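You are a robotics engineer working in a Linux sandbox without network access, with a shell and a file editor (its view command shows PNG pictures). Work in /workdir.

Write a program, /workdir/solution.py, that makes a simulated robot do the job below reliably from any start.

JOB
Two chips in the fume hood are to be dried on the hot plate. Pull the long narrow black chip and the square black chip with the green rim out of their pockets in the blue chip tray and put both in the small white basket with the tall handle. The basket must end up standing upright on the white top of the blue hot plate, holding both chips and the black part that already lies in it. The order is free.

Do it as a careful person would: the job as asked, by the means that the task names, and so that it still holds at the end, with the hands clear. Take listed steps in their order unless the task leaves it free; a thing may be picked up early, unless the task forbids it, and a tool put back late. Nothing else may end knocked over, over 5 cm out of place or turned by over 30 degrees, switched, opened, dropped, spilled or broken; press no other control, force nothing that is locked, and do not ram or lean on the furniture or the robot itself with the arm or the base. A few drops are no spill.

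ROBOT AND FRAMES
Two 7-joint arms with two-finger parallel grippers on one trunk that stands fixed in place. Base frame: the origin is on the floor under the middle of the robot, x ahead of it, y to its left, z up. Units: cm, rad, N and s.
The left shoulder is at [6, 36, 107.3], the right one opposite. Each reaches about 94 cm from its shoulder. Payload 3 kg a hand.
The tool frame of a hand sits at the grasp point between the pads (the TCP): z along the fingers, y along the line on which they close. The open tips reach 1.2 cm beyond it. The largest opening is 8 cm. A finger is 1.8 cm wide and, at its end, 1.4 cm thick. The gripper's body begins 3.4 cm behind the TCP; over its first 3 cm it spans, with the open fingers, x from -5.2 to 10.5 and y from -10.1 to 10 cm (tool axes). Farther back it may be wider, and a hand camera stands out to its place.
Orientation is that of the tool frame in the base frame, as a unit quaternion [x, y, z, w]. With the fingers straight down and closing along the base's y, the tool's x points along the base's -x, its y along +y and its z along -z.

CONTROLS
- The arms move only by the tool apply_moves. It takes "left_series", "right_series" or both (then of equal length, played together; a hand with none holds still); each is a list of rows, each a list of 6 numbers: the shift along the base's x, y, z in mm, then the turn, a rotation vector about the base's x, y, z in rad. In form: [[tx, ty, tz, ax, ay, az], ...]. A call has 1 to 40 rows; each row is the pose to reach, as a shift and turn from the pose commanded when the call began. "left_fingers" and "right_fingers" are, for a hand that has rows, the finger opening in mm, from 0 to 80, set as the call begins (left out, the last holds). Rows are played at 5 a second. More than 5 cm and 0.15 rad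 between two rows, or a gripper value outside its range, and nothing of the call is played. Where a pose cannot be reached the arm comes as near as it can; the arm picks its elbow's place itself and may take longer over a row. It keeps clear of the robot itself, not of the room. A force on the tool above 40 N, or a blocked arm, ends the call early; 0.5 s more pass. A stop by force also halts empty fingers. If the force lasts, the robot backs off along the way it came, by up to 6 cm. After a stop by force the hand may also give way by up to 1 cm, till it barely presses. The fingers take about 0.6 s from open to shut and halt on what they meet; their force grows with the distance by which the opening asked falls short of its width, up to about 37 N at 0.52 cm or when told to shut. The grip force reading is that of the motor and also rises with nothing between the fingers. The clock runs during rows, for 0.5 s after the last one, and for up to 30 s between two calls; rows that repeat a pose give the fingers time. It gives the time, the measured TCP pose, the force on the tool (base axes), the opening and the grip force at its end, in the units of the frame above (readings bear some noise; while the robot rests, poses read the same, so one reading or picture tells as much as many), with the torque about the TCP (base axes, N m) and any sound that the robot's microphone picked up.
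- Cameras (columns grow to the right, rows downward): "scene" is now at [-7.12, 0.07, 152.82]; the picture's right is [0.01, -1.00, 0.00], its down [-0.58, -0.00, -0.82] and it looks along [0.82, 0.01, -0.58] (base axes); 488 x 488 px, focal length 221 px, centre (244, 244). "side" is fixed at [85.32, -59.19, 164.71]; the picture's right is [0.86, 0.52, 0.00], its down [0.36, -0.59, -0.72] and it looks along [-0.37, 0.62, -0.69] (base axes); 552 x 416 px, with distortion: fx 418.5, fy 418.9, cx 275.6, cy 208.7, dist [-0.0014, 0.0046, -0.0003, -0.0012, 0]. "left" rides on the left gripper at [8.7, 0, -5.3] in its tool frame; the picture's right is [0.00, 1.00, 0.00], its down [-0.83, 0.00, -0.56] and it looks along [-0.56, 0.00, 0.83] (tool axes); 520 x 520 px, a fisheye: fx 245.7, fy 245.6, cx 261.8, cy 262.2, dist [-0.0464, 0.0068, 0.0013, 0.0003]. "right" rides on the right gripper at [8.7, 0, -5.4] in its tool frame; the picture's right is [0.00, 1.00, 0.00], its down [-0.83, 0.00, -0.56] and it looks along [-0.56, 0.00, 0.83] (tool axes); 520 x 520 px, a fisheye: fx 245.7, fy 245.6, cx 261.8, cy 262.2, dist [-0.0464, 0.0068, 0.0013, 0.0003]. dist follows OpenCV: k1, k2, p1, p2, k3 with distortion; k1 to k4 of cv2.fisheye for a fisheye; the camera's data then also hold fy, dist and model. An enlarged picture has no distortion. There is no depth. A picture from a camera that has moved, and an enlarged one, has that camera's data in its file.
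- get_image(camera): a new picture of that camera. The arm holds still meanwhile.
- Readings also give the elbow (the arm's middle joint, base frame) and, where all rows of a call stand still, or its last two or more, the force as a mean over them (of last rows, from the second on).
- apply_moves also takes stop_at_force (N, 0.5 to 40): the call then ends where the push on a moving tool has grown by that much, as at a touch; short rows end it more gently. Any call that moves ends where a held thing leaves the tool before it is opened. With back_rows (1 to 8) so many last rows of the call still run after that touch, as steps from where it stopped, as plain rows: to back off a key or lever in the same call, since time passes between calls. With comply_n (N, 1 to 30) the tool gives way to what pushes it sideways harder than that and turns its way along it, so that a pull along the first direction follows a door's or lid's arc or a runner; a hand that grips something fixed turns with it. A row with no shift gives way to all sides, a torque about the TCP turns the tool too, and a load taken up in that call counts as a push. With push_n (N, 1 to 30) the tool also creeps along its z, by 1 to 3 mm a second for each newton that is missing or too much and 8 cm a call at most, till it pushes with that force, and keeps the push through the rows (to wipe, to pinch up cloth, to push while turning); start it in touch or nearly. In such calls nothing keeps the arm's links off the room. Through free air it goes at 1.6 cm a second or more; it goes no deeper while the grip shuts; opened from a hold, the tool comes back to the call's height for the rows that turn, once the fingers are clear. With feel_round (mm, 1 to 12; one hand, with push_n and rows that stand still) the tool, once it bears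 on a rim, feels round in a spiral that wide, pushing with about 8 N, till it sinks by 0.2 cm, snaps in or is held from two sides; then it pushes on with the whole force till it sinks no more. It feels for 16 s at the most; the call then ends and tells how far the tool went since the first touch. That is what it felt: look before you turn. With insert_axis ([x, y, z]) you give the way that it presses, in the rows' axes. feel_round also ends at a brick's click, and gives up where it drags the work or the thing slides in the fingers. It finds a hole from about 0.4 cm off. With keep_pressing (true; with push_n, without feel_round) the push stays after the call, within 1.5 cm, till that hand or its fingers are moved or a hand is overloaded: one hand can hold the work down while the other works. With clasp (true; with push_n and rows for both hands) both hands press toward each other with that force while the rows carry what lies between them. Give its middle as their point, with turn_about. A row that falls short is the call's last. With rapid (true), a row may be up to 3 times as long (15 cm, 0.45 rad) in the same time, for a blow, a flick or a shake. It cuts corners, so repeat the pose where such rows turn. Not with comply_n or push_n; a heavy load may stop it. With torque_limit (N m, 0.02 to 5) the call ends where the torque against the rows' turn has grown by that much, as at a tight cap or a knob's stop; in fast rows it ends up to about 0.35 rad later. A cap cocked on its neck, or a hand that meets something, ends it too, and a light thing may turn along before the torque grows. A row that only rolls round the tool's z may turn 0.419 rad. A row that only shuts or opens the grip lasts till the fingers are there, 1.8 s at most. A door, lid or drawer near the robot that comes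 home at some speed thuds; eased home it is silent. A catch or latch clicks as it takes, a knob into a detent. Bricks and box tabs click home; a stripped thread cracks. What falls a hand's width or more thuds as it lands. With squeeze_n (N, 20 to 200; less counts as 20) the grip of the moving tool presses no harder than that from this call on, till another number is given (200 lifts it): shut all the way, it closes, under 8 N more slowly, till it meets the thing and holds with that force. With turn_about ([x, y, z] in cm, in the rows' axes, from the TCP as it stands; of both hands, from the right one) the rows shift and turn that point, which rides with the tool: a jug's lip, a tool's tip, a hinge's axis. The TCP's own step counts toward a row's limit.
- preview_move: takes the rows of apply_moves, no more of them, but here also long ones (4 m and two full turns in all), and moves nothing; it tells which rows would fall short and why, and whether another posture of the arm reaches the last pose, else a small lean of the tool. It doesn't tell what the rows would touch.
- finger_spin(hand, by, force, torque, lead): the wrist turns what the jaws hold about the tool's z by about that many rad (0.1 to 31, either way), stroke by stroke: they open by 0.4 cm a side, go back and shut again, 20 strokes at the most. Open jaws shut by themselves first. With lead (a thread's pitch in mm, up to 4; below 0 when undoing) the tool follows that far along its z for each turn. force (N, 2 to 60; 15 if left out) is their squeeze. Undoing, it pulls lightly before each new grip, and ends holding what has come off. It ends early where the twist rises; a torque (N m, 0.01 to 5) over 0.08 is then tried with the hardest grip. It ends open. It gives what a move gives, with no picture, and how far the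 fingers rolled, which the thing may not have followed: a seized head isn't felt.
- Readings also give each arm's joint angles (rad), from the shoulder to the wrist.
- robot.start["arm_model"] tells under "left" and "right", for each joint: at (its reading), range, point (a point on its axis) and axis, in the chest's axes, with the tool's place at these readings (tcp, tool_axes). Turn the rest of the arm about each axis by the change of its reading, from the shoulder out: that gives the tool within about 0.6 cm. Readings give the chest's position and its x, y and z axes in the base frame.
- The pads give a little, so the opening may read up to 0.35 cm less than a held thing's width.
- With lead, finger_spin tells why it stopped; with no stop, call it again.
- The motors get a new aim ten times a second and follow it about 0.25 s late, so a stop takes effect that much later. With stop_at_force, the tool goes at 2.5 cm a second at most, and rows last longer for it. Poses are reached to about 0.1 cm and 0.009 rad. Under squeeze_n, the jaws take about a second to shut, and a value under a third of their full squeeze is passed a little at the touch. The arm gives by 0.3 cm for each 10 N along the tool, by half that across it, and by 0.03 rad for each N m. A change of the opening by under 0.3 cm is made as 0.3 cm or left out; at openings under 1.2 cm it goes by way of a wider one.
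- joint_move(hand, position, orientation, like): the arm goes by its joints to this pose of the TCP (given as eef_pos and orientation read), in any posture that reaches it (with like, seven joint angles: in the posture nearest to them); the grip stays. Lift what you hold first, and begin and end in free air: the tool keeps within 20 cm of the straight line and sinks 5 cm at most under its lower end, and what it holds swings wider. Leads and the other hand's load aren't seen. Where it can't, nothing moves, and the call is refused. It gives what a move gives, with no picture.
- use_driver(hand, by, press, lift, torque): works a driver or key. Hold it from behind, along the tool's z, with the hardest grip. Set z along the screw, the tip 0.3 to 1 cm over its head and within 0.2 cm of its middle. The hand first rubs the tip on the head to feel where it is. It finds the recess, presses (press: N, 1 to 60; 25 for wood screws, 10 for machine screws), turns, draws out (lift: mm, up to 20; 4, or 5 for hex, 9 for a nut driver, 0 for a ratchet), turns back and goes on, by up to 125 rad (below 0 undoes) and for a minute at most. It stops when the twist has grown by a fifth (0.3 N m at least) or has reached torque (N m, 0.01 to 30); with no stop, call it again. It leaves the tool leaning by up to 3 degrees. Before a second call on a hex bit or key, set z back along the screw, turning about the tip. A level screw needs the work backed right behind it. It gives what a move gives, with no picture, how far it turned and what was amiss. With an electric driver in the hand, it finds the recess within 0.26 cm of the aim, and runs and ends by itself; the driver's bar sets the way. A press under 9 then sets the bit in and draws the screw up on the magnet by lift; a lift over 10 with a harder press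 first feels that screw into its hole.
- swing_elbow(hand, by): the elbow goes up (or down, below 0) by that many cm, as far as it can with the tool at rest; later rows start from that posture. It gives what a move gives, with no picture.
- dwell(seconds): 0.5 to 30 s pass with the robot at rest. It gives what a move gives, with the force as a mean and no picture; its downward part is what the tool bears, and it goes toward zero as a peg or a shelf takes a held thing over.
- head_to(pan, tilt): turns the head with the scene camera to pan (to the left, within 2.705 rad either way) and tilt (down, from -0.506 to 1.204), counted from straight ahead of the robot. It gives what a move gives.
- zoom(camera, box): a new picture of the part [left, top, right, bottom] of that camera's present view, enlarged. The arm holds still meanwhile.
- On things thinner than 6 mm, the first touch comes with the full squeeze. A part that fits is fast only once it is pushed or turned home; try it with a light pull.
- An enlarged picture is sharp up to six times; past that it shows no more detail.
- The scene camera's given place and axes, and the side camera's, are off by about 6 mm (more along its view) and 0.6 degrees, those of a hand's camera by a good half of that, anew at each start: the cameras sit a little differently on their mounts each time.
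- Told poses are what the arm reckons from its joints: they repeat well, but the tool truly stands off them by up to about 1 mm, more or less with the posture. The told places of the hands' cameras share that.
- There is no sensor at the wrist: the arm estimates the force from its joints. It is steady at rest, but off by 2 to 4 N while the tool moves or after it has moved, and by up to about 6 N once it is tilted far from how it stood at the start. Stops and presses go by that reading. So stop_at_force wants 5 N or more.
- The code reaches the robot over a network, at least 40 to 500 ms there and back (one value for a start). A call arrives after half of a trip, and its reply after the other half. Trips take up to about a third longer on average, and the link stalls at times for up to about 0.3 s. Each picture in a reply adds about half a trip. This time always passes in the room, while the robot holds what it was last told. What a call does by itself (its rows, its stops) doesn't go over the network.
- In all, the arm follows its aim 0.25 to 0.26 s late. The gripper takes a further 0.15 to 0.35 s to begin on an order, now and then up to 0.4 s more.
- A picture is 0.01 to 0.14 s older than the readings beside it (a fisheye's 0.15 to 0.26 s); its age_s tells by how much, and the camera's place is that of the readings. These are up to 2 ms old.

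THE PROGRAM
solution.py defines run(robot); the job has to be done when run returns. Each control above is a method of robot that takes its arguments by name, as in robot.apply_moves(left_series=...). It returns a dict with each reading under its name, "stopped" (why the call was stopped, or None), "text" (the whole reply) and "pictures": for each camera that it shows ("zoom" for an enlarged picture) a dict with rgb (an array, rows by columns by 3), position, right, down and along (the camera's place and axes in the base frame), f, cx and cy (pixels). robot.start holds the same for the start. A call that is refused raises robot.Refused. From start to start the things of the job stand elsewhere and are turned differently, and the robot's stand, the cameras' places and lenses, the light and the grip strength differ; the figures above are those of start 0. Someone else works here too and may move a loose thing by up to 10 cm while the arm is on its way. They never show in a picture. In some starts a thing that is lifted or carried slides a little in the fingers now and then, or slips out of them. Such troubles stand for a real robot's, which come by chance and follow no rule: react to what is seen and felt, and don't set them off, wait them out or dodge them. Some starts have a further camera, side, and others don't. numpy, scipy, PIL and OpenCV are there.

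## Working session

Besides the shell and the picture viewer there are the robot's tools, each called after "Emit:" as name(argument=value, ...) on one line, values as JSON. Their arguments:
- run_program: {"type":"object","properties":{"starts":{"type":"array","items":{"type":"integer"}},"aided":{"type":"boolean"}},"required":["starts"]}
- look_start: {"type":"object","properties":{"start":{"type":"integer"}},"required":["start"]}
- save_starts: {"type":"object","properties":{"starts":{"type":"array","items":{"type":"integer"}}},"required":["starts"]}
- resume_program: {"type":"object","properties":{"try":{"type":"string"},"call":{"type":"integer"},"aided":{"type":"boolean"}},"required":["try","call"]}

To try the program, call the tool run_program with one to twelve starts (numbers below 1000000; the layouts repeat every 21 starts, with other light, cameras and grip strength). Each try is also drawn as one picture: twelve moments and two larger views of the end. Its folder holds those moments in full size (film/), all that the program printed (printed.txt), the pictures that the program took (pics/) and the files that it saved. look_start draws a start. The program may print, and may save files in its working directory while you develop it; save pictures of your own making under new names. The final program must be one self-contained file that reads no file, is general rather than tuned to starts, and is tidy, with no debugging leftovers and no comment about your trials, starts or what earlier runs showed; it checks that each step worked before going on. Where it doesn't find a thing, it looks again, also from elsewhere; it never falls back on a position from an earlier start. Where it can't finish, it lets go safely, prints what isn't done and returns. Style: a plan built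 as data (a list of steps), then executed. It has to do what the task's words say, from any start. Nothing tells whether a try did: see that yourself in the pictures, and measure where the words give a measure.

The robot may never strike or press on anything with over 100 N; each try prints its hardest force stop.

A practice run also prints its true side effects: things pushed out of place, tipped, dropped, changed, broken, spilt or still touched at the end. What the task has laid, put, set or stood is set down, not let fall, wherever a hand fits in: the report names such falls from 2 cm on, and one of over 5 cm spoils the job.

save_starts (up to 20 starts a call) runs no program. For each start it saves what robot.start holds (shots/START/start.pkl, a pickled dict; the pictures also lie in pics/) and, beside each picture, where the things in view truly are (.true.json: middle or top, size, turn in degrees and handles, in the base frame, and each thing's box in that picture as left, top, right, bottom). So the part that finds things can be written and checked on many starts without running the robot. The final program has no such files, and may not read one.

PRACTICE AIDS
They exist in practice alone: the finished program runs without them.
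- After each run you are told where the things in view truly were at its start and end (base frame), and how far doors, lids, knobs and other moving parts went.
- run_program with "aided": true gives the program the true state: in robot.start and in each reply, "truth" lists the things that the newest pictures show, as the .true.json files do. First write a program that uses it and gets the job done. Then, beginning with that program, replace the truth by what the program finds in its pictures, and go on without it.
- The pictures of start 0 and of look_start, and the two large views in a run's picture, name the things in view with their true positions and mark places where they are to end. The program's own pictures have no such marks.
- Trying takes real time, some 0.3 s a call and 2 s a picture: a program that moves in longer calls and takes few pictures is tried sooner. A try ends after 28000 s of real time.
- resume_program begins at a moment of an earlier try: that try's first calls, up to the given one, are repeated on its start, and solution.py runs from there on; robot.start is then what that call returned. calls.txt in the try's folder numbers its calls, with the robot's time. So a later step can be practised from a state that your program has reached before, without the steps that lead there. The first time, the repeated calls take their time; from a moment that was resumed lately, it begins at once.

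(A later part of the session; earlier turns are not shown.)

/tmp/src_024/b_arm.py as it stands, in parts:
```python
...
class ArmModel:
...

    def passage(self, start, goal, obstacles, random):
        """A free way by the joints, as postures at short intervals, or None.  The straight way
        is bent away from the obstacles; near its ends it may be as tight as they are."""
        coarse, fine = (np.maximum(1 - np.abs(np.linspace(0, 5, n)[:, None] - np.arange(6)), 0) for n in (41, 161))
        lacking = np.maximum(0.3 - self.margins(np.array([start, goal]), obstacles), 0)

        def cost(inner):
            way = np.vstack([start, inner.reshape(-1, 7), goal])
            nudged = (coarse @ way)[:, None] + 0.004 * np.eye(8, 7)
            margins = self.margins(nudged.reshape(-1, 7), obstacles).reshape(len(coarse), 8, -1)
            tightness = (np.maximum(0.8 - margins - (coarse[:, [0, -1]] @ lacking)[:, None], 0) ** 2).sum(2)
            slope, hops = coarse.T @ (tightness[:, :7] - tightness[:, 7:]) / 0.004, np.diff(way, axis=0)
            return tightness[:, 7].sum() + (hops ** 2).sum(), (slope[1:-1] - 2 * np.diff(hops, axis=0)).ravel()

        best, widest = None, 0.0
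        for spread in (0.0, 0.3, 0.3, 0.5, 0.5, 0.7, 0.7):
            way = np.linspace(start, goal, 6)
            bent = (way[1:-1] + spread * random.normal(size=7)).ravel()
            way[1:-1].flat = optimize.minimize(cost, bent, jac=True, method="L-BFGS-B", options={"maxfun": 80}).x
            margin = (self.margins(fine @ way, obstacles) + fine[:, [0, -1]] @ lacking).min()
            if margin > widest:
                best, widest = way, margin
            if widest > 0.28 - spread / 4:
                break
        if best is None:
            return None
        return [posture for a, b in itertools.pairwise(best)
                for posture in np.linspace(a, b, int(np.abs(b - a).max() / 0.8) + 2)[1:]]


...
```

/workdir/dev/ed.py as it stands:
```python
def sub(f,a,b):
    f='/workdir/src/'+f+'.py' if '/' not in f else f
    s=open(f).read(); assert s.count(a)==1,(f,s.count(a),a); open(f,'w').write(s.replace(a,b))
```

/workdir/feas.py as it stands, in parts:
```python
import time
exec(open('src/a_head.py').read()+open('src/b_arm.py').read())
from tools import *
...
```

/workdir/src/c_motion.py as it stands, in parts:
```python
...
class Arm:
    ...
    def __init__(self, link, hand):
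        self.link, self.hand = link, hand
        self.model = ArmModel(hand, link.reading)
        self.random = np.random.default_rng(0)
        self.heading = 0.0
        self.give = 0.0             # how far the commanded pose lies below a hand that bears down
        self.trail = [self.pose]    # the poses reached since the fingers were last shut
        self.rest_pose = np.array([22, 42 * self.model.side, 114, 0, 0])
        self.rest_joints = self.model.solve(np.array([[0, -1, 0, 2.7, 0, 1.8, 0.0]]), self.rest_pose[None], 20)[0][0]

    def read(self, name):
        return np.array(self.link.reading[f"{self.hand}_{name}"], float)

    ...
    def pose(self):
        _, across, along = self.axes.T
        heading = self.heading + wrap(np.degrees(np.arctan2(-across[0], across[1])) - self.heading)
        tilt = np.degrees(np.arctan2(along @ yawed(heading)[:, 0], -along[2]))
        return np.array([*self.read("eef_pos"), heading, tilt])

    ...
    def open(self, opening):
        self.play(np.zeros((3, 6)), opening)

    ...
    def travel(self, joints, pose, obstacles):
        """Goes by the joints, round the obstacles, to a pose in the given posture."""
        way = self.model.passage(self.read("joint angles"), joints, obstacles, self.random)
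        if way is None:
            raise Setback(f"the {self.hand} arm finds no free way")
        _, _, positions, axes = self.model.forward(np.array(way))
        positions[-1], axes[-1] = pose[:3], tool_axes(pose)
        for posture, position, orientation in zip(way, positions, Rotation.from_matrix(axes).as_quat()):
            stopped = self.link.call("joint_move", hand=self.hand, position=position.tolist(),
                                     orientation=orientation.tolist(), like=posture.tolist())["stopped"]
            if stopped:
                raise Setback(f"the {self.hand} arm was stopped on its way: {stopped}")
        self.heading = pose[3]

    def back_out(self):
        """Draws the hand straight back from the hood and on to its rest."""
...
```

```bash
cd /workdir && cat src/g_eyes.py src/h_job.py
```

```text
# ---------------------------------------------------------------- the cameras

def find(view, name, low, high, z, leniency=1.0):
    """The stand of the thing within a rectangle on the level z, or None."""
    shape = SHAPES[name]
    score, stand = shape.search(view, low, high, z, 2)[0]
    if score < leniency * shape.certain * (1 - shape.fading * view.glare):
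        return None
    return handle_side(view, stand) if name == BASKET else stand


def mounting_error(position, pairs, slack, precision):
    """The shift and twist of a camera that best explain pairs of points (as it saw them,
    as they are); slack tells how large both usually are, in cm and rad."""
    rows, misses = [np.diag(1 / np.repeat(slack, 3))], [np.zeros(6)]
    for seen, true in pairs:
        ray = seen - position
        across = (np.eye(3) - np.outer(ray, ray) / (ray @ ray)) / precision
        rows.append(across @ np.hstack([np.eye(3), -np.cross(np.eye(3), ray)]))
        misses.append(across @ (true - seen))
    return np.split(np.linalg.lstsq(np.vstack(rows), np.hstack(misses), rcond=None)[0], 2)


class HeadCamera:
    """Surveys the bench.  Its mounting error is worked out from a thing whose place a
    hand's camera has measured too."""

    def __init__(self, link):
        self.link = link
        link.call("head_to", pan=0.0, tilt=0.65)
        self.whole = View(link.call("get_image", camera="scene")["pictures"]["scene"])
        self.shift, self.twist = np.zeros(3), np.zeros(3)
        self.aligned = False
        self.colour = None

    def enlarge(self, low, high):
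        pixels = self.whole.project(corners(low, high))
        box = np.clip([*pixels.min(0), *pixels.max(0)], 0, len(self.whole.rgb)).astype(int).tolist()
        return View(self.link.call("zoom", camera="scene", box=box)["pictures"]["zoom"], self.shift, self.twist)

    def align(self, seen, true):
        self.shift, self.twist = mounting_error(self.whole.position, [(seen, true)], (0.7, 0.011), 0.1)
        self.aligned = True

    def sees_elsewhere(self, name, stand, arm):
        """Whether a thing shows, past the arm, at another place than its stand."""
        view = self.enlarge(stand[:3] - [20, 20, 0], stand[:3] + [20, 20, 0]).balance(self.colour)
        centres, radii = arm.model.balls(arm.read("joint angles")[None])
        for centre, radius in zip(centres[0], radii):
            view.hide(corners(centre - 0.7 * radius, centre + 0.7 * radius))
        found = find(view, name, stand[:2] - 11, stand[:2] + 11, stand[2], 1.1)
        return found is not None and apart(found, stand) > 2.5

    def confirm(self, name, hints, scene, plausible):
        """Enlarges the likeliest places in turn, till one of them shows the thing."""
        for score, hint in sorted(hints, key=lambda entry: -entry[0]):
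            if score < 0.15 or scene.covers(BASKET, hint) or not plausible(name, hint):
                continue
            close = self.enlarge(hint[:3] - [8, 8, 0], hint[:3] + [8, 8, 16 * (name == BASKET)]).balance(self.colour)
            for other in {BASKET, SQUARE} & set(scene.stands):
                hide_thing(close, other, scene.stands[other], 0.1)
            stand = find(close, name, hint[:2] - 3, hint[:2] + 3, hint[2])
            if stand is not None:
                return stand
        return None

    def survey(self, sightings, plausible):
        """The scene.  Earlier sightings hold for what does not show now, and
        plausible(name, place) tells whether a thing can be at a place at all."""
        wide = self.enlarge((40, -62, BENCH_Z), (105, 55, BENCH_Z))
        self.colour = wide.bench_colour((55, -40), (100, 30))
        scene = Scene(*bench_corners(wide.balance(self.colour)))
        low, high = scene.near + 2, np.minimum(scene.far - 2, (105, np.inf))
        plate = find(wide, PLATE, low, high, PLATE_Z)
        if plate is None:
            raise Setback("the hot plate is not to be seen")
        scene.stands[PLATE] = plate = np.array([*plate[:3], wrap(plate[3], 90)])
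        on_plate = {name: SHAPES[name].search(wide, plate[:2] - 8, plate[:2] + 8, PLATE_Z, 1)
                    for name in (BASKET, SQUARE, LONG)}
        hide_thing(wide, PLATE, plate, 1.0)
        tray = find(wide, TRAY, low, high, BENCH_Z)
        if tray is not None:
            scene.stands[TRAY] = tray
        for name, level in LEVELS.items():
            hints = on_plate[name] + SHAPES[name].search(wide, low, high, level, 5)
            hints += [(0.3, sightings[name])] if name in sightings else []
            stand = self.confirm(name, hints, scene, plausible)
            if stand is None:
                stand = sightings.get(name)
            if stand is not None:
                scene.stands[name] = stand
                hide_thing(wide, name, stand, 0.8 if name == BASKET else 0.0, 0)
        scene.clutter = find_clutter(wide, scene)
        return scene


class HandCamera:
    """Measures things from close by.  Its mounting error is worked out from where it
    sees the pads of the open fingers."""

    PADS = np.array([(0.27, -4.39, 0.15), (0.27, 4.39, 0.15)])     # the middles of their outlines, in tool axes

    def __init__(self, arm):
        self.arm = arm
        self.shift, self.twist = np.zeros(3), np.zeros(3)
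        self.brightest = 0.0

    def picture(self):
        return self.arm.link.call("get_image", camera=self.arm.hand)["pictures"][self.arm.hand]

    def calibrate(self, picture):
        """The pads are what is dark in all pictures so far."""
        view, tcp, axes = View(picture), self.arm.read("eef_pos"), self.arm.axes
        step = 0.05
        plane = grid((-3, -7.5), (3, 7.5), step, 0) @ turn([0, 1, 0], 1.0)
        grey, points = view.rgb.mean(2), tcp + plane @ axes.T
        self.brightest = np.fmax(self.brightest, grey / np.nanmedian(view.sample(grey, points)))
        dark = ndimage.binary_opening(view.sample(self.brightest, points) < 0.62, np.ones((9, 9)))
        blobs = []
        for pad in self.PADS:
            labels, _ = ndimage.label(dark & (plane[..., 1] / pad[1] > 0.4))
            blobs.append(plane[labels == np.bincount(labels[labels > 0], minlength=1).argmax()])
        smaller, larger = sorted(len(blob) * step ** 2 for blob in blobs)
        if smaller > 1.8 and larger < min(5.0, 1.3 * smaller):
            pairs = [(blob.mean(0), pad) for blob, pad in zip(blobs, self.PADS)]
            shift, twist = mounting_error(np.array(CAMERA), pairs, (0.4, 0.006), 0.03)
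            if np.linalg.norm(shift) < 1.6:
                self.shift, self.twist = shift, twist

    def look(self, around):
        """A view without the hand in it, balanced on the bench round a point."""
        view = View(self.picture(), self.arm.axes @ self.shift, self.arm.axes @ self.twist)
        half = self.arm.opening / 2
        parts = [((-2.1, -12, -4.5), (2.1, 12, -3.4))]
        for side in (-1, 1):
            parts += [((-0.9, side * (half - 0.2), -1), (0.9, side * (half + 1.5), TIP)),
                      ((-1.1, side * half, -3.4), (1.1, side * (half + 2.7), -1))]
        if self.arm.holding:
            parts.append(((-1.3, -half, 0.5), (3.3, half, 1.9)))
        for low, high in parts:
            view.hide(self.arm.pose[:3] + corners(low, high) @ self.arm.axes.T)
        return view.balance(view.bench_colour(np.subtract(around[:2], (12, 30)), np.add(around[:2], 30)))

    def measure(self, name, stand, scene, reach):
        """The stand of a thing within reach of where it is expected, or None."""
        view = self.look(stand)
        if name in (SQUARE, LONG):
            for other in {BASKET, SQUARE} & set(scene.stands) - {name}:
                hide_thing(view, other, scene.stands[other], 0.1)
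        if stand[2] < PLATE_Z:
            hide_thing(view, PLATE, scene.stands[PLATE])
        return find(view, name, stand[:2] - reach, stand[:2] + reach, stand[2], 0.75 if reach < 8 else 1.0)


# ---------------------------------------------------------------- the job

class Job:
    """The robot at work: what it knows, and the things it can do."""

    def __init__(self, robot):
        link = Link(robot)
        self.arms = {hand: Arm(link, hand) for hand in HANDS}
        self.cameras = {hand: HandCamera(arm) for hand, arm in self.arms.items()}
        for hand, camera in self.cameras.items():
            camera.calibrate(robot.start["pictures"].get(hand) or camera.picture())
        self.head = HeadCamera(link)
        self.planner = Planner({hand: arm.model for hand, arm in self.arms.items()})
        self.scene, self.route = None, None
        self.references = itertools.cycle((SQUARE, LONG, SQUARE, BASKET))
        # The narrow opening keeps a finger on the pocket's wall if the chip has come to lie against it.
        self.pinch_slacks = itertools.cycle((0.7, 0.35, 0.9, 0.4))
        self.last_places = {}   # where each thing was last seen or held
        self.sightings = {}     # stands known from a hand's camera or from setting a thing down
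        self.searched = []      # where a hand's camera has looked for what is missing
        self.refuted = []       # (name, place) where a hand's camera did not find what the head's saw
        self.laid = set()       # the chips that have gone into the basket
        self.least_readiness = 0.3

    # -- getting about

    def go(self, hand, joints, pose):
        """Travels to a pose.  While the fingers are wide open, each new place serves the camera's calibration."""
        arm, camera = self.arms[hand], self.cameras[hand]
        if self.scene is None:
            arm.back_out()
        else:
            arm.travel(joints, pose, self.scene.room_for_travel(arm.model.side))
        if arm.opening > 7.9:
            camera.calibrate(camera.picture())

    def begin(self, route):
        """Brings the route's hand to its first pose."""
        if route is None:
            raise Setback("neither arm has a free way for this")
        self.route = route
        self.go(route.hand, route.joints, route.path[0])
        return self.arms[route.hand]

    def recover(self):
        """After a setback: frees the hand that was at work."""
        route, self.route = self.route, None
        if route is None:
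            return
        self.planner.failed.append(route)
        arm = self.arms[route.hand]
        with suppress(Setback):
            if arm.holding:
                arm.put_back()
        with suppress(Setback):
            arm.glide(self.planner.escape(self.scene, arm), 1.2)

    # -- looking

    def survey(self):
        """Takes both arms out of the way and finds everything anew."""
        self.route = None
        for hand, arm in self.arms.items():
            if not arm.resting:
                self.go(hand, arm.rest_joints, arm.rest_pose)
        self.scene = self.head.survey(self.sightings, self.plausible)
        self.last_places.update(self.scene.stands)

    def plausible(self, name, place):
        """A chip is not far from where it was last, nor where a hand's camera has twice found nothing."""
        last = self.last_places.get(name, self.last_places.get(TRAY))
        if name == BASKET or last is None:
            return True
        return apart(place, last) < 22 and sum(apart(place, at) < 1.5 for of, at in self.refuted if of == name) < 2

    def align_head(self):
        name = next(self.references)
        seen = self.scene.stand(name)
        self.scene.doubt = 2.5
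        arm = self.begin(self.planner.inspect(self.scene, seen))
        true = self.cameras[arm.hand].measure(name, seen, self.scene, 6)
        if true is None:
            raise Setback(f"the {arm.hand} hand's camera does not find the {name}")
        self.survey()
        if apart(self.scene.stand(name), seen) > 0.7:
            raise Setback(f"the {name} has been moved")
        level = RIM_HEIGHT * (name == BASKET) * UP
        self.head.align(seen[:3] + level, true[:3] + level)

    @property
    def missing(self):
        return [name for name in (BASKET, SQUARE, LONG) if name not in {*self.scene.stands, *self.laid}]

    def search(self):
        """Looks with a hand's camera at the likeliest place that is not yet searched."""
        spots = [self.last_places[name] for name in (*self.missing, TRAY, BASKET) if name in self.last_places]
        spots += self.planner.free_spots(self.scene, 30)
        for x, y, *_ in spots:
            if all(apart((x, y), other) > 14 for other in self.searched):
                self.searched.append((x, y))
                arm = self.begin(self.planner.inspect(self.scene, (x, y, BENCH_Z)))
                for name in self.missing:
                    found = self.cameras[arm.hand].measure(name, np.array([x, y, LEVELS[name], 0]), self.scene, 14)
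                    if found is not None and self.plausible(name, found):
                        self.sightings[name] = self.scene.stands[name] = found
                    elif self.lost_at_basket(name) and apart((x, y), self.last_places[name]) < 8:
                        self.laid.add(name)
                return
        raise Setback("there is no place left to look at")

    def lost_at_basket(self, name):
        """Whether a chip was last held over the basket: if it lies nowhere around, it has fallen in."""
        return name != BASKET and name in self.last_places and self.scene.covers(BASKET, self.last_places[name], 4)

    def remeasure(self, arm, name):
        """The thing's exact stand, which must be about the expected one."""
        expected = self.scene.stands[name]
        self.sightings.pop(name, None)
        self.searched.clear()
        found = self.cameras[arm.hand].measure(name, expected, self.scene, 3)
        if found is None:
            self.refuted.append((name, expected))
            raise Setback(f"the {arm.hand} hand's camera does not find the {name}")
        found[3] = expected[3] + wrap(found[3] - expected[3], SHAPES[name].period)
        if apart(found, expected) > 2.2 or abs(found[3] - expected[3]) > 20:
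            raise Setback(f"the {name} is not where it was")
        return found

    def check_unmoved(self, arm, name):
        if self.head.sees_elsewhere(name, self.scene.stands[name], arm):
            raise Setback(f"the {name} has been moved")

    def check_basket_below(self, arm, basket):
        found = self.cameras[arm.hand].measure(BASKET, basket, self.scene, 11)
        if found is not None and apart(found, basket) > 1.0:
            self.scene = self.scene.with_stand(BASKET, [*found[:3], basket[3]])
            raise Setback("the basket has been moved")

    @staticmethod
    def check_hold(arm, name, width):
        """The long chip is narrower if it has fallen on its side."""
        if not width - (0.85 if name == LONG else 0.4) < arm.opening < width + 0.3:
            raise Setback(f"the fingers do not hold the {name}")

    # -- the chips

    @staticmethod
    def stand_fingers(arm, hover, low, press):
        """Lowers the open fingers beside a chip till they stand on the tray or the bench."""
        arm.move(hover)
        if not arm.touch_down(low, 0.8, press):
            raise Setback("the fingers feel nothing beside the chip")

    def prop_up(self, arm, grip, chip, heading):
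        """The square chip stands only a millimetre proud of its pocket.  It is pinched with
        the pads' corners and laid with one end on the pocket's wall.  Gives its new stand."""
        hover, low = pinch_path(chip, heading)
        self.stand_fingers(arm, hover, low, 0.4)
        pinch = arm.pose
        arm.grip(20)
        self.check_hold(arm, SQUARE, grip.width)
        arm.move(shifted(pinch, up=0.65), 0.3)
        arm.move(shifted(pinch, up=0.5, ahead=PROP_SHIFT), 0.4)
        self.check_hold(arm, SQUARE, grip.width)
        arm.move(shifted(arm.pose, up=0.05), 0.4, opening=grip.width + 0.9)
        arm.move(shifted(arm.pose, up=1.5), 0.8)
        return np.array([*placed([*chip[:3], heading], [(PROP_SHIFT, 0, 0)])[0], chip[3]])

    def take_chip(self, arm, grip, heading):
        """Grips the chip with the finger tips just clear of the tray's ribs, and lifts it."""
        name = grip.name
        on_tray = self.scene.covers(TRAY, self.scene.stands[name])
        in_pocket = name == SQUARE and (on_tray or TRAY not in self.scene.stands)
        arm.open(grip.width + (next(self.pinch_slacks) if in_pocket else 1.4))
        chip = self.remeasure(arm, name)
        heading += chip[3] - self.scene.stands[name][3]
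        if in_pocket:
            chip = self.prop_up(arm, grip, chip, heading)
        hover, low, lifted = pick_path(grip, chip, heading)
        self.stand_fingers(arm, hover, low, -0.05)
        tips = POCKET_Z + arm.pose[2] - low[2]
        if name == LONG and on_tray and tips < RIB_Z - 0.12:
            arm.move(shifted(arm.pose, up=RIB_Z + 0.05 - tips))
        arm.grip(20)
        self.check_hold(arm, name, grip.width)
        arm.move(shifted(arm.pose, up=1.2), 0.3)
        arm.move(lifted, 1.2)
        self.check_hold(arm, name, grip.width)

    def lay_chip(self, arm, grip, heading):
        """Lowers the chip into the basket till it touches or the fingers fit no further, and lets go."""
        name, basket = grip.name, self.remeasure(arm, BASKET)
        _, hover, inside, _, clear = lay_path(grip, basket, heading + basket[3] - self.scene.stands[BASKET][3])
        arm.move(hover, 1.5)
        self.check_hold(arm, name, grip.width)
        self.check_basket_below(arm, basket)
        self.sightings[BASKET] = basket
        arm.touch_down(inside, 0.0, -0.05)
        if arm.pose[2] > inside[2] + 1.6:
            raise Setback(f"the {name} does not go into the basket")
        arm.open(arm.opening + 0.55)
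        self.laid.add(name)
        arm.move(hover, 0.8)
        arm.move(clear)

    def load(self, name):
        route = self.planner.load(self.scene, name)
        arm, grip = self.begin(route), route.choice[0]
        self.take_chip(arm, grip, route.path[0, 3])
        self.laid.discard(name)
        try:
            self.check_unmoved(arm, BASKET)
            for pose in route.path[-7:-4]:
                arm.move(pose, 2.0)
            self.lay_chip(arm, grip, route.path[-1, 3])
        finally:
            if not arm.holding:
                self.last_places[name] = arm.pose

    def chip_inside(self, name):
        return name in self.laid and name not in self.scene.stands

    # -- the basket

    def carry(self, route):
        """Takes the basket by its handle and sets it down at the route's goal."""
        arm = self.begin(route)
        goal, side, tilt, swing = route.choice
        width = 2.4 if side % 180 == 0 else 0.9
        arm.open(width + 3.5)
        basket = self.remeasure(arm, BASKET)
        path = np.array(carry_path(basket, goal, side, tilt, swing - basket[3] + self.scene.stands[BASKET][3]))
        path[:, 3] += 360 * np.round((route.path[0, 3] - path[0, 3]) / 360)
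        near, grip, lifted, between, raised, above, end, off, clear = path[1:]
        arm.move(near, 1.5)
        self.check_basket_below(arm, basket)
        arm.move(grip, 1.0)
        arm.grip(200)
        self.check_hold(arm, BASKET, width)
        try:
            arm.move(lifted, 0.6)
            arm.move(between, 1.8)
            if goal[2] == PLATE_Z:
                self.check_unmoved(arm, PLATE)
            arm.move(raised, 1.8)
            arm.move(above, 1.8)
            if not arm.touch_down(end, 1.0):
                raise Setback("the basket finds nothing to stand on")
        except Setback:
            if not arm.holding:
                dropped = self.dropped_stand(arm, side)
                self.scene = replace(self.scene.with_stand(BASKET, dropped), doubt=2.0)
                self.last_places.update(dict.fromkeys((BASKET, *self.laid), dropped))
            raise
        arm.open(width + 3.5)
        self.sightings[BASKET] = self.scene.stands[BASKET] = goal
        arm.move(off, 1.2)
        arm.move(clear)

    def dropped_stand(self, arm, side):
        """Where the basket stands if it has slipped straight down out of the hand."""
        yaw = arm.pose[3] - side
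        x, y, _ = arm.pose[:3] - yawed(yaw) @ TAB
        return x, y, PLATE_Z if self.scene.covers(PLATE, (x, y)) else BENCH_Z, yaw

    def basket_ready(self):
        if BASKET not in self.scene.stands or self.basket_on_plate() and not self.scene.loose_chips:
            return True
        return self.planner.readiness(self.scene) > self.least_readiness

    def restand_basket(self):
        self.least_readiness = 0.0
        self.carry(self.planner.restand(self.scene, self.planner.readiness(self.scene)))

    def deliver_basket(self):
        self.carry(self.planner.deliver(self.scene))

    def basket_on_plate(self):
        basket, plate = self.scene.stands.get(BASKET), self.scene.stands[PLATE]
        return basket is not None and basket[2] == PLATE_Z and np.abs(basket[:2] - plate[:2]).max() < 4.0


@dataclass(frozen=True)
class Step:
    title: str
    is_done: Callable[[Job], bool]
    act: Callable[[Job], None]
    attempts: int
    asked_for: bool = True


PLAN = [
    Step("check the head's camera against a hand's", lambda job: job.head.aligned, Job.align_head, 8, False),
    Step("look closer for what is missing", lambda job: not job.missing, Job.search, 12, False),
    Step("stand the basket within easy reach", Job.basket_ready, Job.restand_basket, 10, False),
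    Step("lay the long chip in the basket", lambda job: job.chip_inside(LONG), lambda job: job.load(LONG), 12),
    Step("lay the square chip in the basket", lambda job: job.chip_inside(SQUARE), lambda job: job.load(SQUARE), 14),
    Step("stand the basket on the hot plate", Job.basket_on_plate, Job.deliver_basket, 10),
]


def run(robot):
    """Looks, carries out the first step of the plan that is not done, and looks again."""
    job, attempts, failed_looks = Job(robot), Counter(), 0
    while failed_looks < 5:
        step = None
        try:
            job.survey()
            step = next((step for step in PLAN if attempts[step] < step.attempts and not step.is_done(job)), None)
            if step is None:
                break
            attempts[step] += 1
            print("Step:", step.title)
            step.act(job)
        except Setback as setback:
            print("Setback:", setback)
            failed_looks += step is None
            attempts[step] += 3 * (job.route is None)    # trying again helps less if no arm has even set out
            job.recover()
    undone = [step.title for step in PLAN if step.asked_for and not (job.scene and step.is_done(job))]
    print("Not done: " + "; ".join(undone) if undone else "Done: the basket stands on the hot plate with both chips.")
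```

```bash
cd /workdir && cat dev/ed.py && cat build.py && cat dev/story.sh && python3 - <<'E'
exec(open('dev/ed.py').read())
sub('src/b_arm.py','''    def passage(self, start, goal, obstacles, random):
        """A free way by the joints, as postures at short intervals, or None.  The straight way
        is bent away from the obstacles; near its ends it may be as tight as they are."""''','''    def passage(self, start, goal, obstacles, random, detour):
        """A free way by the joints, as postures at short intervals, or None.  The straight way, or a
        random detour, is bent away from the obstacles; near its ends it may be as tight as they are."""''')
sub('src/b_arm.py','''        for spread in (0.0, 0.3, 0.3, 0.5, 0.5, 0.7, 0.7):''','''        for spread in (0.5 * detour, 0.3, 0.3, 0.5, 0.5, 0.7, 0.7):''')
sub('src/c_motion.py','''        self.trail = [self.pose]    # the poses reached since the fingers were last shut
''','''        self.trail = [self.pose]    # the poses reached since the fingers were last shut
        self.balked = False         # whether the last travel failed
''')
sub('src/c_motion.py','''        way = self.model.passage(self.read("joint angles"), joints, obstacles, self.random)
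''','''        way = self.model.passage(self.read("joint angles"), joints, obstacles, self.random, self.balked)
        self.balked = True
''')
sub('src/c_motion.py','''        self.heading = pose[3]

''','''        self.heading, self.balked = pose[3], False

''')
E
python3 build.py log && python3 -m pyflakes solution.py | head
```

```text
def sub(f,a,b):
    f='/workdir/src/'+f+'.py' if '/' not in f else f
    s=open(f).read(); assert s.count(a)==1,(f,s.count(a),a); open(f,'w').write(s.replace(a,b))
import sys,glob
s=''.join(open(f).read() for f in sorted(glob.glob('/workdir/src/*.py')))
if len(sys.argv)>1: s+=open('/workdir/dev/harness.py').read().replace('@TRUTH@',str(sys.argv[1]=='truth'))
open('/workdir/solution.py','w').write(s); compile(s,'solution.py','exec'); print(len(s.split('\n')),'lines')
#!/bin/bash
# story.sh run : steps, setbacks, with the true state at each
W=${W:-150} /workdir/dev/show.sh $1 "truth (long|ball|dipp)" | awk '/truth/{last[$2]=$0; next} /^ +[0-9]+ /&&!/leant/{next} {if(/##/){s=""; for(k in last) s=s" |"substr(last[k],12); if(s!="") print "      "s; delete last}; print}' | sed 's/ball grid chip/sq/; s/dipping basket/bk/; s/long chip \[/lg [/; s/ margin/ m/; s/ \[[-0-9. ]*\] cpu.*//; s/  */ /g; s/## Step: /> /; s/## Setback:/ !!/'
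1495 lines
python3.13: No module named pyflakes
```

Emit:
run_program(starts=[100,223,203,214,17,12,11,228,65,73,74,59], aided=true)

```text
start 100: the program ran to its end; ended at 283 s after 186 calls; force stops 0; side effects: none; picture: runs/030_start100/film.png
truly, at the start (base frame, cm): long chip middle [64.0, -2.0, 88.5], turned -42.0 degrees; dipping basket middle [86.3, -25.6, 95.2], turned 93.0 degrees; ball grid chip middle [62.5, -6.0, 88.1], turned -90.0 degrees; blue hot plate top top [75.0, 27.0, 97.0], turned -90.0 degrees; blue hot plate heat dial middle [61.7, 20.6, 92.2], turned to 0.0 degrees (shut 0.0, open 240.0)
truly, at the end (base frame, cm): long chip middle [73.4, 26.8, 99.2], turned -48.0 degrees; dipping basket middle [73.7, 26.3, 104.7], turned -50.0 degrees; ball grid chip middle [73.5, 26.5, 99.8], turned -50.0 degrees; blue hot plate top top [75.0, 27.0, 97.0], turned -90.0 degrees; blue hot plate plug middle [49.8, 67.4, 103.0], turned -90.0 degrees
truly, parts that move: blue hot plate heat dial turns from 0 (shut) to 240 (open) degrees: 0 at the start, 0 to 0 on the way, 0 at the end; blue hot plate power switch turns from -13 (shut) to 13 (open) degrees: -13 at the start, -13 to -13 on the way, -13 at the end; second fume hood right socket flap turns from 0 (shut) to 120 (open) degrees: 0 at the start, 0 to 0 on the way, 0 at the end; second fume hood nitrogen valve turns from 0 (shut) to 90 (open) degrees: 0 at the start, 0 to 0 on the way, 0 at the end
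Done: the basket stands on the hot plate with both chips.

start 223: the program ran to its end; ended at 214 s after 150 calls; force stops 0; side effects: none; picture: runs/030_start223/film.png
truly, at the start (base frame, cm): long chip middle [63.1, -6.4, 88.3], turned -15.0 degrees; dipping basket middle [81.9, -34.2, 95.2], turned 11.0 degrees; ball grid chip middle [57.5, -16.0, 88.1], turned -90.0 degrees; blue hot plate top top [70.0, 17.0, 97.0], turned -90.0 degrees; blue hot plate heat dial middle [56.7, 10.6, 92.2], turned to 0.0 degrees (shut 0.0, open 240.0); blue hot plate power switch middle [57.2, 24.4, 92.5], turned to -13.0 degrees (shut -13.0, open 13.0); chip tray middle [60.0, -11.0, 87.8], turned -90.0 degrees
truly, at the end (base frame, cm): long chip middle [69.4, 17.1, 99.2], turned 72.0 degrees; dipping basket middle [69.6, 17.1, 104.7], turned 71.0 degrees; ball grid chip middle [68.9, 16.2, 99.8], turned -19.0 degrees; blue hot plate top top [70.0, 17.0, 97.0], turned -90.0 degrees; blue hot plate plug middle [44.8, 57.4, 103.0], turned -90.0 degrees; blue hot plate cord middle [54.0, 43.3, 89.6]; blue hot plate power switch middle [57.2, 24.4, 92.5], turned to -13.0 degrees (shut -13.0, open 13.0)
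truly, parts that move: blue hot plate heat dial turns from 0 (shut) to 240 (open) degrees: 0 at the start, 0 to 0 on the way, 0 at the end; blue hot plate power switch turns from -13 (shut) to 13 (open) degrees: -13 at the start, -13 to -13 on the way, -13 at the end; first fume hood nitrogen valve turns from 0 (shut) to 90 (open) degrees: 0 at the start, 0 to 0 on the way, 0 at the end; first fume hood water valve turns from 0 (shut) to 90 (open) degrees: 0 at the start, 0 to 0 on the way, 0 at the end
Done: the basket stands on the hot plate with both chips.

start 203: the program ran to its end; ended at 298 s after 193 calls; force stops 0; side effects: none; picture: runs/030_start203/film.png
truly, at the start (base frame, cm): long chip middle [51.8, 8.0, 88.5], turned 72.0 degrees; dipping basket middle [73.5, -20.0, 95.2], turned 134.0 degrees; ball grid chip middle [47.5, -1.0, 88.1], turned -90.0 degrees; blue hot plate top top [60.0, 32.0, 97.0], turned -90.0 degrees; blue hot plate heat dial middle [46.7, 25.6, 92.2], turned to 0.0 degrees (shut 0.0, open 240.0); chip tray middle [50.0, 4.0, 87.8], turned -90.0 degrees
truly, at the end (base frame, cm): long chip middle [59.0, 33.4, 99.2], turned 136.0 degrees; dipping basket middle [59.7, 31.8, 104.7], turned -24.0 degrees; ball grid chip middle [57.6, 30.8, 98.8], turned -24.0 degrees; blue hot plate top top [60.0, 32.0, 97.0], turned -90.0 degrees; blue hot plate power switch middle [47.2, 39.4, 92.5], turned to -13.0 degrees (shut -13.0, open 13.0); blue hot plate plug middle [34.8, 72.4, 103.0], turned -90.0 degrees; blue hot plate cord middle [44.0, 58.3, 89.6]; blue hot plate heat dial middle [46.7, 25.6, 92.2], turned to 0.0 degrees (shut 0.0, open 240.0); second fume hood right socket flap middle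 [34.5, -79.4, 103.0], turned to 0.0 degrees (shut 0.0, open 120.0); power module middle [58.9, 32.2, 98.1], turned -24.0 degrees; beaker middle [56.0, -52.0, 91.1], turned -60.0 degrees; blue hot plate middle [59.0, 32.0, 92.2], turned -90.0 degrees
truly, parts that move: blue hot plate heat dial turns from 0 (shut) to 240 (open) degrees: 0 at the start, 0 to 0 on the way, 0 at the end; blue hot plate power switch turns from -13 (shut) to 13 (open) degrees: -13 at the start, -13 to -13 on the way, -13 at the end; second fume hood right socket flap turns from 0 (shut) to 120 (open) degrees: 0 at the start, 0 to 0 on the way, 0 at the end
Setback: what the right hand held has slipped out
Done: the basket stands on the hot plate with both chips.

start 214: the program ran to its end; ended at 323 s after 209 calls; force stops 0; side effects: none; picture: runs/030_start214/film.png
truly, at the start (base frame, cm): long chip middle [59.7, -2.1, 88.6], turned -91.0 degrees; dipping basket middle [79.5, -3.5, 95.2], turned -108.0 degrees; ball grid chip middle [57.5, -11.0, 88.1], turned -90.0 degrees; blue hot plate top top [70.0, 22.0, 97.0], turned -90.0 degrees; blue hot plate heat dial middle [56.7, 15.6, 92.2], turned to 0.0 degrees (shut 0.0, open 240.0); blue hot plate power switch middle [57.2, 29.4, 92.5], turned to -13.0 degrees (shut -13.0, open 13.0)
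truly, at the end (base frame, cm): long chip middle [69.6, 21.6, 99.2], turned -21.0 degrees; dipping basket middle [69.7, 21.3, 104.7], turned -11.0 degrees; ball grid chip middle [69.4, 21.5, 99.8], turned 8.0 degrees; blue hot plate top top [70.0, 22.0, 97.0], turned -90.0 degrees; blue hot plate cord middle [54.0, 48.3, 89.6]; blue hot plate power switch middle [57.2, 29.4, 92.5], turned to -13.0 degrees (shut -13.0, open 13.0)
truly, parts that move: blue hot plate heat dial turns from 0 (shut) to 240 (open) degrees: 0 at the start, 0 to 0 on the way, 0 at the end; blue hot plate power switch turns from -13 (shut) to 13 (open) degrees: -13 at the start, -13 to -13 on the way, -13 at the end
Setback: the fingers do not hold the long chip
Done: the basket stands on the hot plate with both chips.

start 17: the program ran to its end; ended at 226 s after 154 calls; force stops 0; side effects: none; picture: runs/030_start17/film.png
truly, at the start (base frame, cm): long chip middle [54.2, -9.9, 88.5], turned 82.0 degrees; dipping basket middle [69.4, -18.6, 95.2], turned 23.0 degrees; ball grid chip middle [47.5, -16.0, 88.1], turned -90.0 degrees; blue hot plate top top [60.0, 17.0, 97.0], turned -90.0 degrees; blue hot plate heat dial middle [46.7, 10.6, 92.2], turned to 0.0 degrees (shut 0.0, open 240.0); blue hot plate power switch middle [47.2, 24.4, 92.5], turned to -13.0 degrees (shut -13.0, open 13.0); blue hot plate middle [59.0, 17.0, 92.2], turned -90.0 degrees
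truly, at the end (base frame, cm): long chip middle [59.8, 17.7, 99.2], turned -146.0 degrees; dipping basket middle [59.7, 17.6, 104.7], turned 23.0 degrees; ball grid chip middle [59.4, 17.4, 99.8], turned -87.0 degrees; blue hot plate top top [60.0, 17.0, 97.0], turned -90.0 degrees; blue hot plate cord middle [44.0, 43.3, 89.6]; blue hot plate power switch middle [47.2, 24.4, 92.5], turned to -13.0 degrees (shut -13.0, open 13.0)
truly, parts that move: blue hot plate heat dial turns from 0 (shut) to 240 (open) degrees: 0 at the start, 0 to 0 on the way, 0 at the end; blue hot plate power switch turns from -13 (shut) to 13 (open) degrees: -13 at the start, -13 to -13 on the way, -13 at the end
Done: the basket stands on the hot plate with both chips.

start 12: the program ran to its end; ended at 223 s after 151 calls; force stops 0; side effects: none; picture: runs/030_start12/film.png
truly, at the start (base frame, cm): long chip middle [60.8, -7.2, 88.6], turned -38.0 degrees; dipping basket middle [85.7, -9.8, 95.2], turned -20.0 degrees; ball grid chip middle [57.5, -11.0, 88.1], turned -90.0 degrees; blue hot plate top top [70.0, 22.0, 97.0], turned -90.0 degrees
truly, at the end (base frame, cm): long chip middle [69.3, 22.5, 99.2], turned -20.0 degrees; dipping basket middle [69.8, 22.3, 104.7], turned -20.0 degrees; ball grid chip middle [69.7, 22.3, 99.8], turned -110.0 degrees; blue hot plate top top [70.0, 22.0, 97.0], turned -90.0 degrees; blue hot plate cord middle [54.0, 48.3, 89.6]; blue hot plate power switch middle [57.2, 29.4, 92.5], turned to -13.0 degrees (shut -13.0, open 13.0)
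truly, parts that move: first fume hood nitrogen valve turns from 0 (shut) to 90 (open) degrees: 0 at the start, 0 to 0 on the way, 0 at the end; blue hot plate power switch turns from -13 (shut) to 13 (open) degrees: -13 at the start, -13 to -13 on the way, -13 at the end; blue hot plate heat dial turns from 0 (shut) to 240 (open) degrees: 0 at the start, 0 to 0 on the way, 0 at the end
Done: the basket stands on the hot plate with both chips.

start 11: the program ran to its end; ended at 308 s after 195 calls; force stops 0; side effects: none; picture: runs/030_start11/film.png
truly, at the start (base frame, cm): long chip middle [53.1, -15.9, 88.5], turned 172.0 degrees; dipping basket middle [68.6, -33.8, 95.2], turned -165.0 degrees; ball grid chip middle [52.5, -21.0, 88.1], turned -90.0 degrees; blue hot plate top top [65.0, 12.0, 97.0], turned -90.0 degrees
truly, at the end (base frame, cm): long chip middle [64.2, 11.8, 99.2], turned -168.0 degrees; dipping basket middle [65.1, 11.9, 104.7], turned 12.0 degrees; ball grid chip middle [64.8, 11.7, 99.8], turned 11.0 degrees; blue hot plate top top [65.0, 12.0, 97.0], turned -90.0 degrees; blue hot plate plug middle [39.8, 52.4, 103.0], turned -90.0 degrees; blue hot plate cord middle [49.0, 38.3, 89.6]; blue hot plate power switch middle [52.2, 19.4, 92.5], turned to -13.0 degrees (shut -13.0, open 13.0)
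truly, parts that move: first fume hood nitrogen valve turns from 0 (shut) to 90 (open) degrees: 0 at the start, 0 to 0 on the way, 0 at the end; first fume hood water valve turns from 0 (shut) to 90 (open) degrees: 0 at the start, 0 to 0 on the way, 0 at the end; blue hot plate power switch turns from -13 (shut) to 13 (open) degrees: -13 at the start, -13 to -13 on the way, -13 at the end; blue hot plate heat dial turns from 0 (shut) to 240 (open) degrees: 0 at the start, 0 to 0 on the way, 0 at the end
Done: the basket stands on the hot plate with both chips.

start 228: the program ran to its end; ended at 278 s after 190 calls; force stops 0; side effects: none; picture: runs/030_start228/film.png
truly, at the start (base frame, cm): long chip middle [50.3, -6.8, 88.6], turned -116.0 degrees; dipping basket middle [72.8, -19.0, 95.2], turned -32.0 degrees; ball grid chip middle [47.5, -11.0, 88.1], turned -90.0 degrees; blue hot plate top top [60.0, 22.0, 97.0], turned -90.0 degrees; blue hot plate heat dial middle [46.7, 15.6, 92.2], turned to 0.0 degrees (shut 0.0, open 240.0)
truly, at the end (base frame, cm): long chip middle [59.6, 22.3, 99.2], turned -2.0 degrees; dipping basket middle [59.6, 21.8, 104.7], turned -2.0 degrees; ball grid chip middle [59.5, 20.0, 98.8], turned -2.0 degrees; blue hot plate top top [60.0, 22.0, 97.0], turned -90.0 degrees; blue hot plate plug middle [34.8, 62.4, 103.0], turned -90.0 degrees; blue hot plate cord middle [44.0, 48.3, 89.6]; blue hot plate power switch middle [47.2, 29.4, 92.5], turned to -13.0 degrees (shut -13.0, open 13.0); blue hot plate heat dial middle [46.7, 15.6, 92.2], turned to 0.0 degrees (shut 0.0, open 240.0)
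truly, parts that move: blue hot plate heat dial turns from 0 (shut) to 240 (open) degrees: 0 at the start, 0 to 0 on the way, 0 at the end; blue hot plate power switch turns from -13 (shut) to 13 (open) degrees: -13 at the start, -13 to -13 on the way, -13 at the end; first fume hood nitrogen valve turns from 0 (shut) to 90 (open) degrees: 0 at the start, 0 to 0 on the way, 0 at the end
Setback: joint_move was refused: it found no way there; nothing moved
Setback: what the left hand held has slipped out
Done: the basket stands on the hot plate with both chips.

start 65: the program ran to its end; ended at 221 s after 152 calls; force stops 0; side effects: none; picture: runs/030_start65/film.png
truly, at the start (base frame, cm): long chip middle [53.0, -20.4, 88.5], turned -77.0 degrees; dipping basket middle [69.8, -14.4, 95.2], turned -98.0 degrees; ball grid chip middle [47.5, -21.0, 88.1], turned -90.0 degrees; blue hot plate top top [60.0, 12.0, 97.0], turned -90.0 degrees; chip tray middle [50.0, -16.0, 87.8], turned -90.0 degrees; blue hot plate heat dial middle [46.7, 5.6, 92.2], turned to 0.0 degrees (shut 0.0, open 240.0)
truly, at the end (base frame, cm): long chip middle [60.2, 11.9, 99.2], turned -80.0 degrees; dipping basket middle [60.2, 12.0, 104.7], turned -68.0 degrees; ball grid chip middle [60.2, 12.1, 99.8], turned -158.0 degrees; blue hot plate top top [60.0, 12.0, 97.0], turned -90.0 degrees; blue hot plate cord middle [44.0, 38.3, 89.6]; blue hot plate power switch middle [47.2, 19.4, 92.5], turned to -13.0 degrees (shut -13.0, open 13.0)
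truly, parts that move: blue hot plate heat dial turns from 0 (shut) to 240 (open) degrees: 0 at the start, 0 to 0 on the way, 0 at the end; first fume hood nitrogen valve turns from 0 (shut) to 90 (open) degrees: 0 at the start, 0 to 0 on the way, 0 at the end; blue hot plate power switch turns from -13 (shut) to 13 (open) degrees: -13 at the start, -13 to -13 on the way, -13 at the end
Done: the basket stands on the hot plate with both chips.

start 73: the program ran to its end; ended at 276 s after 188 calls; force stops 0; side effects: none; picture: runs/030_start73/film.png
truly, at the start (base frame, cm): long chip middle [72.2, -20.4, 88.3], turned -75.0 degrees; dipping basket middle [74.6, -42.6, 95.2], turned 125.0 degrees; ball grid chip middle [67.5, -31.0, 88.1], turned -90.0 degrees; blue hot plate top top [80.0, 2.0, 97.0], turned -90.0 degrees
truly, at the end (base frame, cm): long chip middle [81.2, 1.2, 99.2], turned 7.0 degrees; dipping basket middle [79.9, 1.8, 104.7], turned -174.0 degrees; ball grid chip middle [80.9, 3.6, 98.6], turned -174.0 degrees; blue hot plate top top [80.0, 2.0, 97.0], turned -90.0 degrees; blue hot plate plug middle [54.8, 42.4, 103.0], turned -90.0 degrees; first fume hood nitrogen valve middle [54.8, 55.6, 118.0], turned to 0.0 degrees (shut 0.0, open 90.0); first fume hood water valve middle [54.8, 55.6, 127.0], turned to 0.0 degrees (shut 0.0, open 90.0)
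truly, parts that move: first fume hood nitrogen valve turns from 0 (shut) to 90 (open) degrees: 0 at the start, 0 to 0 on the way, 0 at the end; first fume hood water valve turns from 0 (shut) to 90 (open) degrees: 0 at the start, 0 to 0 on the way, 0 at the end; blue hot plate heat dial turns from 0 (shut) to 240 (open) degrees: 0 at the start, 0 to 0 on the way, 0 at the end; blue hot plate power switch turns from -13 (shut) to 13 (open) degrees: -13 at the start, -13 to -13 on the way, -13 at the end
Setback: what the right hand held has slipped out
Done: the basket stands on the hot plate with both chips.

start 74: the program ran to its end; ended at 306 s after 182 calls; force stops 0; side effects: none; picture: runs/030_start74/film.png
truly, at the start (base frame, cm): long chip middle [53.1, -15.9, 88.5], turned 172.0 degrees; dipping basket middle [68.6, -33.8, 95.2], turned -165.0 degrees; ball grid chip middle [52.5, -21.0, 88.1], turned -90.0 degrees; blue hot plate top top [65.0, 12.0, 97.0], turned -90.0 degrees; blue hot plate heat dial middle [51.7, 5.6, 92.2], turned to 0.0 degrees (shut 0.0, open 240.0); blue hot plate power switch middle [52.2, 19.4, 92.5], turned to -13.0 degrees (shut -13.0, open 13.0); second fume hood sash middle [47.7, -23.5, 177.8], slid to 55.0 (shut 0.0, open 55.0)
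truly, at the end (base frame, cm): long chip middle [65.6, 12.5, 99.2], turned -176.0 degrees; dipping basket middle [64.9, 12.3, 104.7], turned 7.0 degrees; ball grid chip middle [65.6, 12.3, 99.8], turned 1.0 degrees; blue hot plate top top [65.0, 12.0, 97.0], turned -90.0 degrees; blue hot plate plug middle [39.8, 52.4, 103.0], turned -90.0 degrees; blue hot plate cord middle [49.0, 38.3, 89.6]; blue hot plate power switch middle [52.2, 19.4, 92.5], turned to -13.0 degrees (shut -13.0, open 13.0)
truly, parts that move: blue hot plate heat dial turns from 0 (shut) to 240 (open) degrees: 0 at the start, 0 to 0 on the way, 0 at the end; blue hot plate power switch turns from -13 (shut) to 13 (open) degrees: -13 at the start, -13 to -13 on the way, -13 at the end; second fume hood sash slides from 0 (shut) to 550 (open) mm: 550 at the start, 550 to 550 on the way, 550 at the end; first fume hood nitrogen valve turns from 0 (shut) to 90 (open) degrees: 0 at the start, 0 to 0 on the way, 0 at the end; first fume hood water valve turns from 0 (shut) to 90 (open) degrees: 0 at the start, 0 to 0 on the way, 0 at the end
Done: the basket stands on the hot plate with both chips.

start 59: the program ran to its end; ended at 270 s after 180 calls; force stops 0; side effects: none; picture: runs/030_start59/film.png
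truly, at the start (base frame, cm): long chip middle [54.2, -9.8, 88.5], turned 82.0 degrees; dipping basket middle [69.4, -18.6, 95.2], turned 23.0 degrees; ball grid chip middle [47.5, -16.0, 88.1], turned -90.0 degrees; blue hot plate top top [60.0, 17.0, 97.0], turned -90.0 degrees; second fume hood sash middle [42.7, -18.5, 177.8], slid to 55.0 (shut 0.0, open 55.0); chip tray middle [50.0, -11.0, 87.8], turned -90.0 degrees
truly, at the end (base frame, cm): long chip middle [60.3, 17.8, 99.2], turned 170.0 degrees; dipping basket middle [59.5, 16.8, 104.7], turned 18.0 degrees; ball grid chip middle [59.6, 15.8, 99.4], turned -94.0 degrees; blue hot plate top top [60.0, 17.0, 97.0], turned -90.0 degrees; blue hot plate plug middle [34.8, 57.4, 103.0], turned -90.0 degrees; blue hot plate cord middle [44.0, 43.3, 89.6]; blue hot plate power switch middle [47.2, 24.4, 92.5], turned to -13.0 degrees (shut -13.0, open 13.0)
truly, parts that move: second fume hood sash slides from 0 (shut) to 550 (open) mm: 550 at the start, 550 to 550 on the way, 550 at the end; first fume hood nitrogen valve turns from 0 (shut) to 90 (open) degrees: 0 at the start, 0 to 0 on the way, 0 at the end; blue hot plate power switch turns from -13 (shut) to 13 (open) degrees: -13 at the start, -13 to -13 on the way, -13 at the end; blue hot plate heat dial turns from 0 (shut) to 240 (open) degrees: 0 at the start, 0 to 0 on the way, 0 at the end
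Setback: what the right hand held has slipped out
Done: the basket stands on the hot plate with both chips.
```

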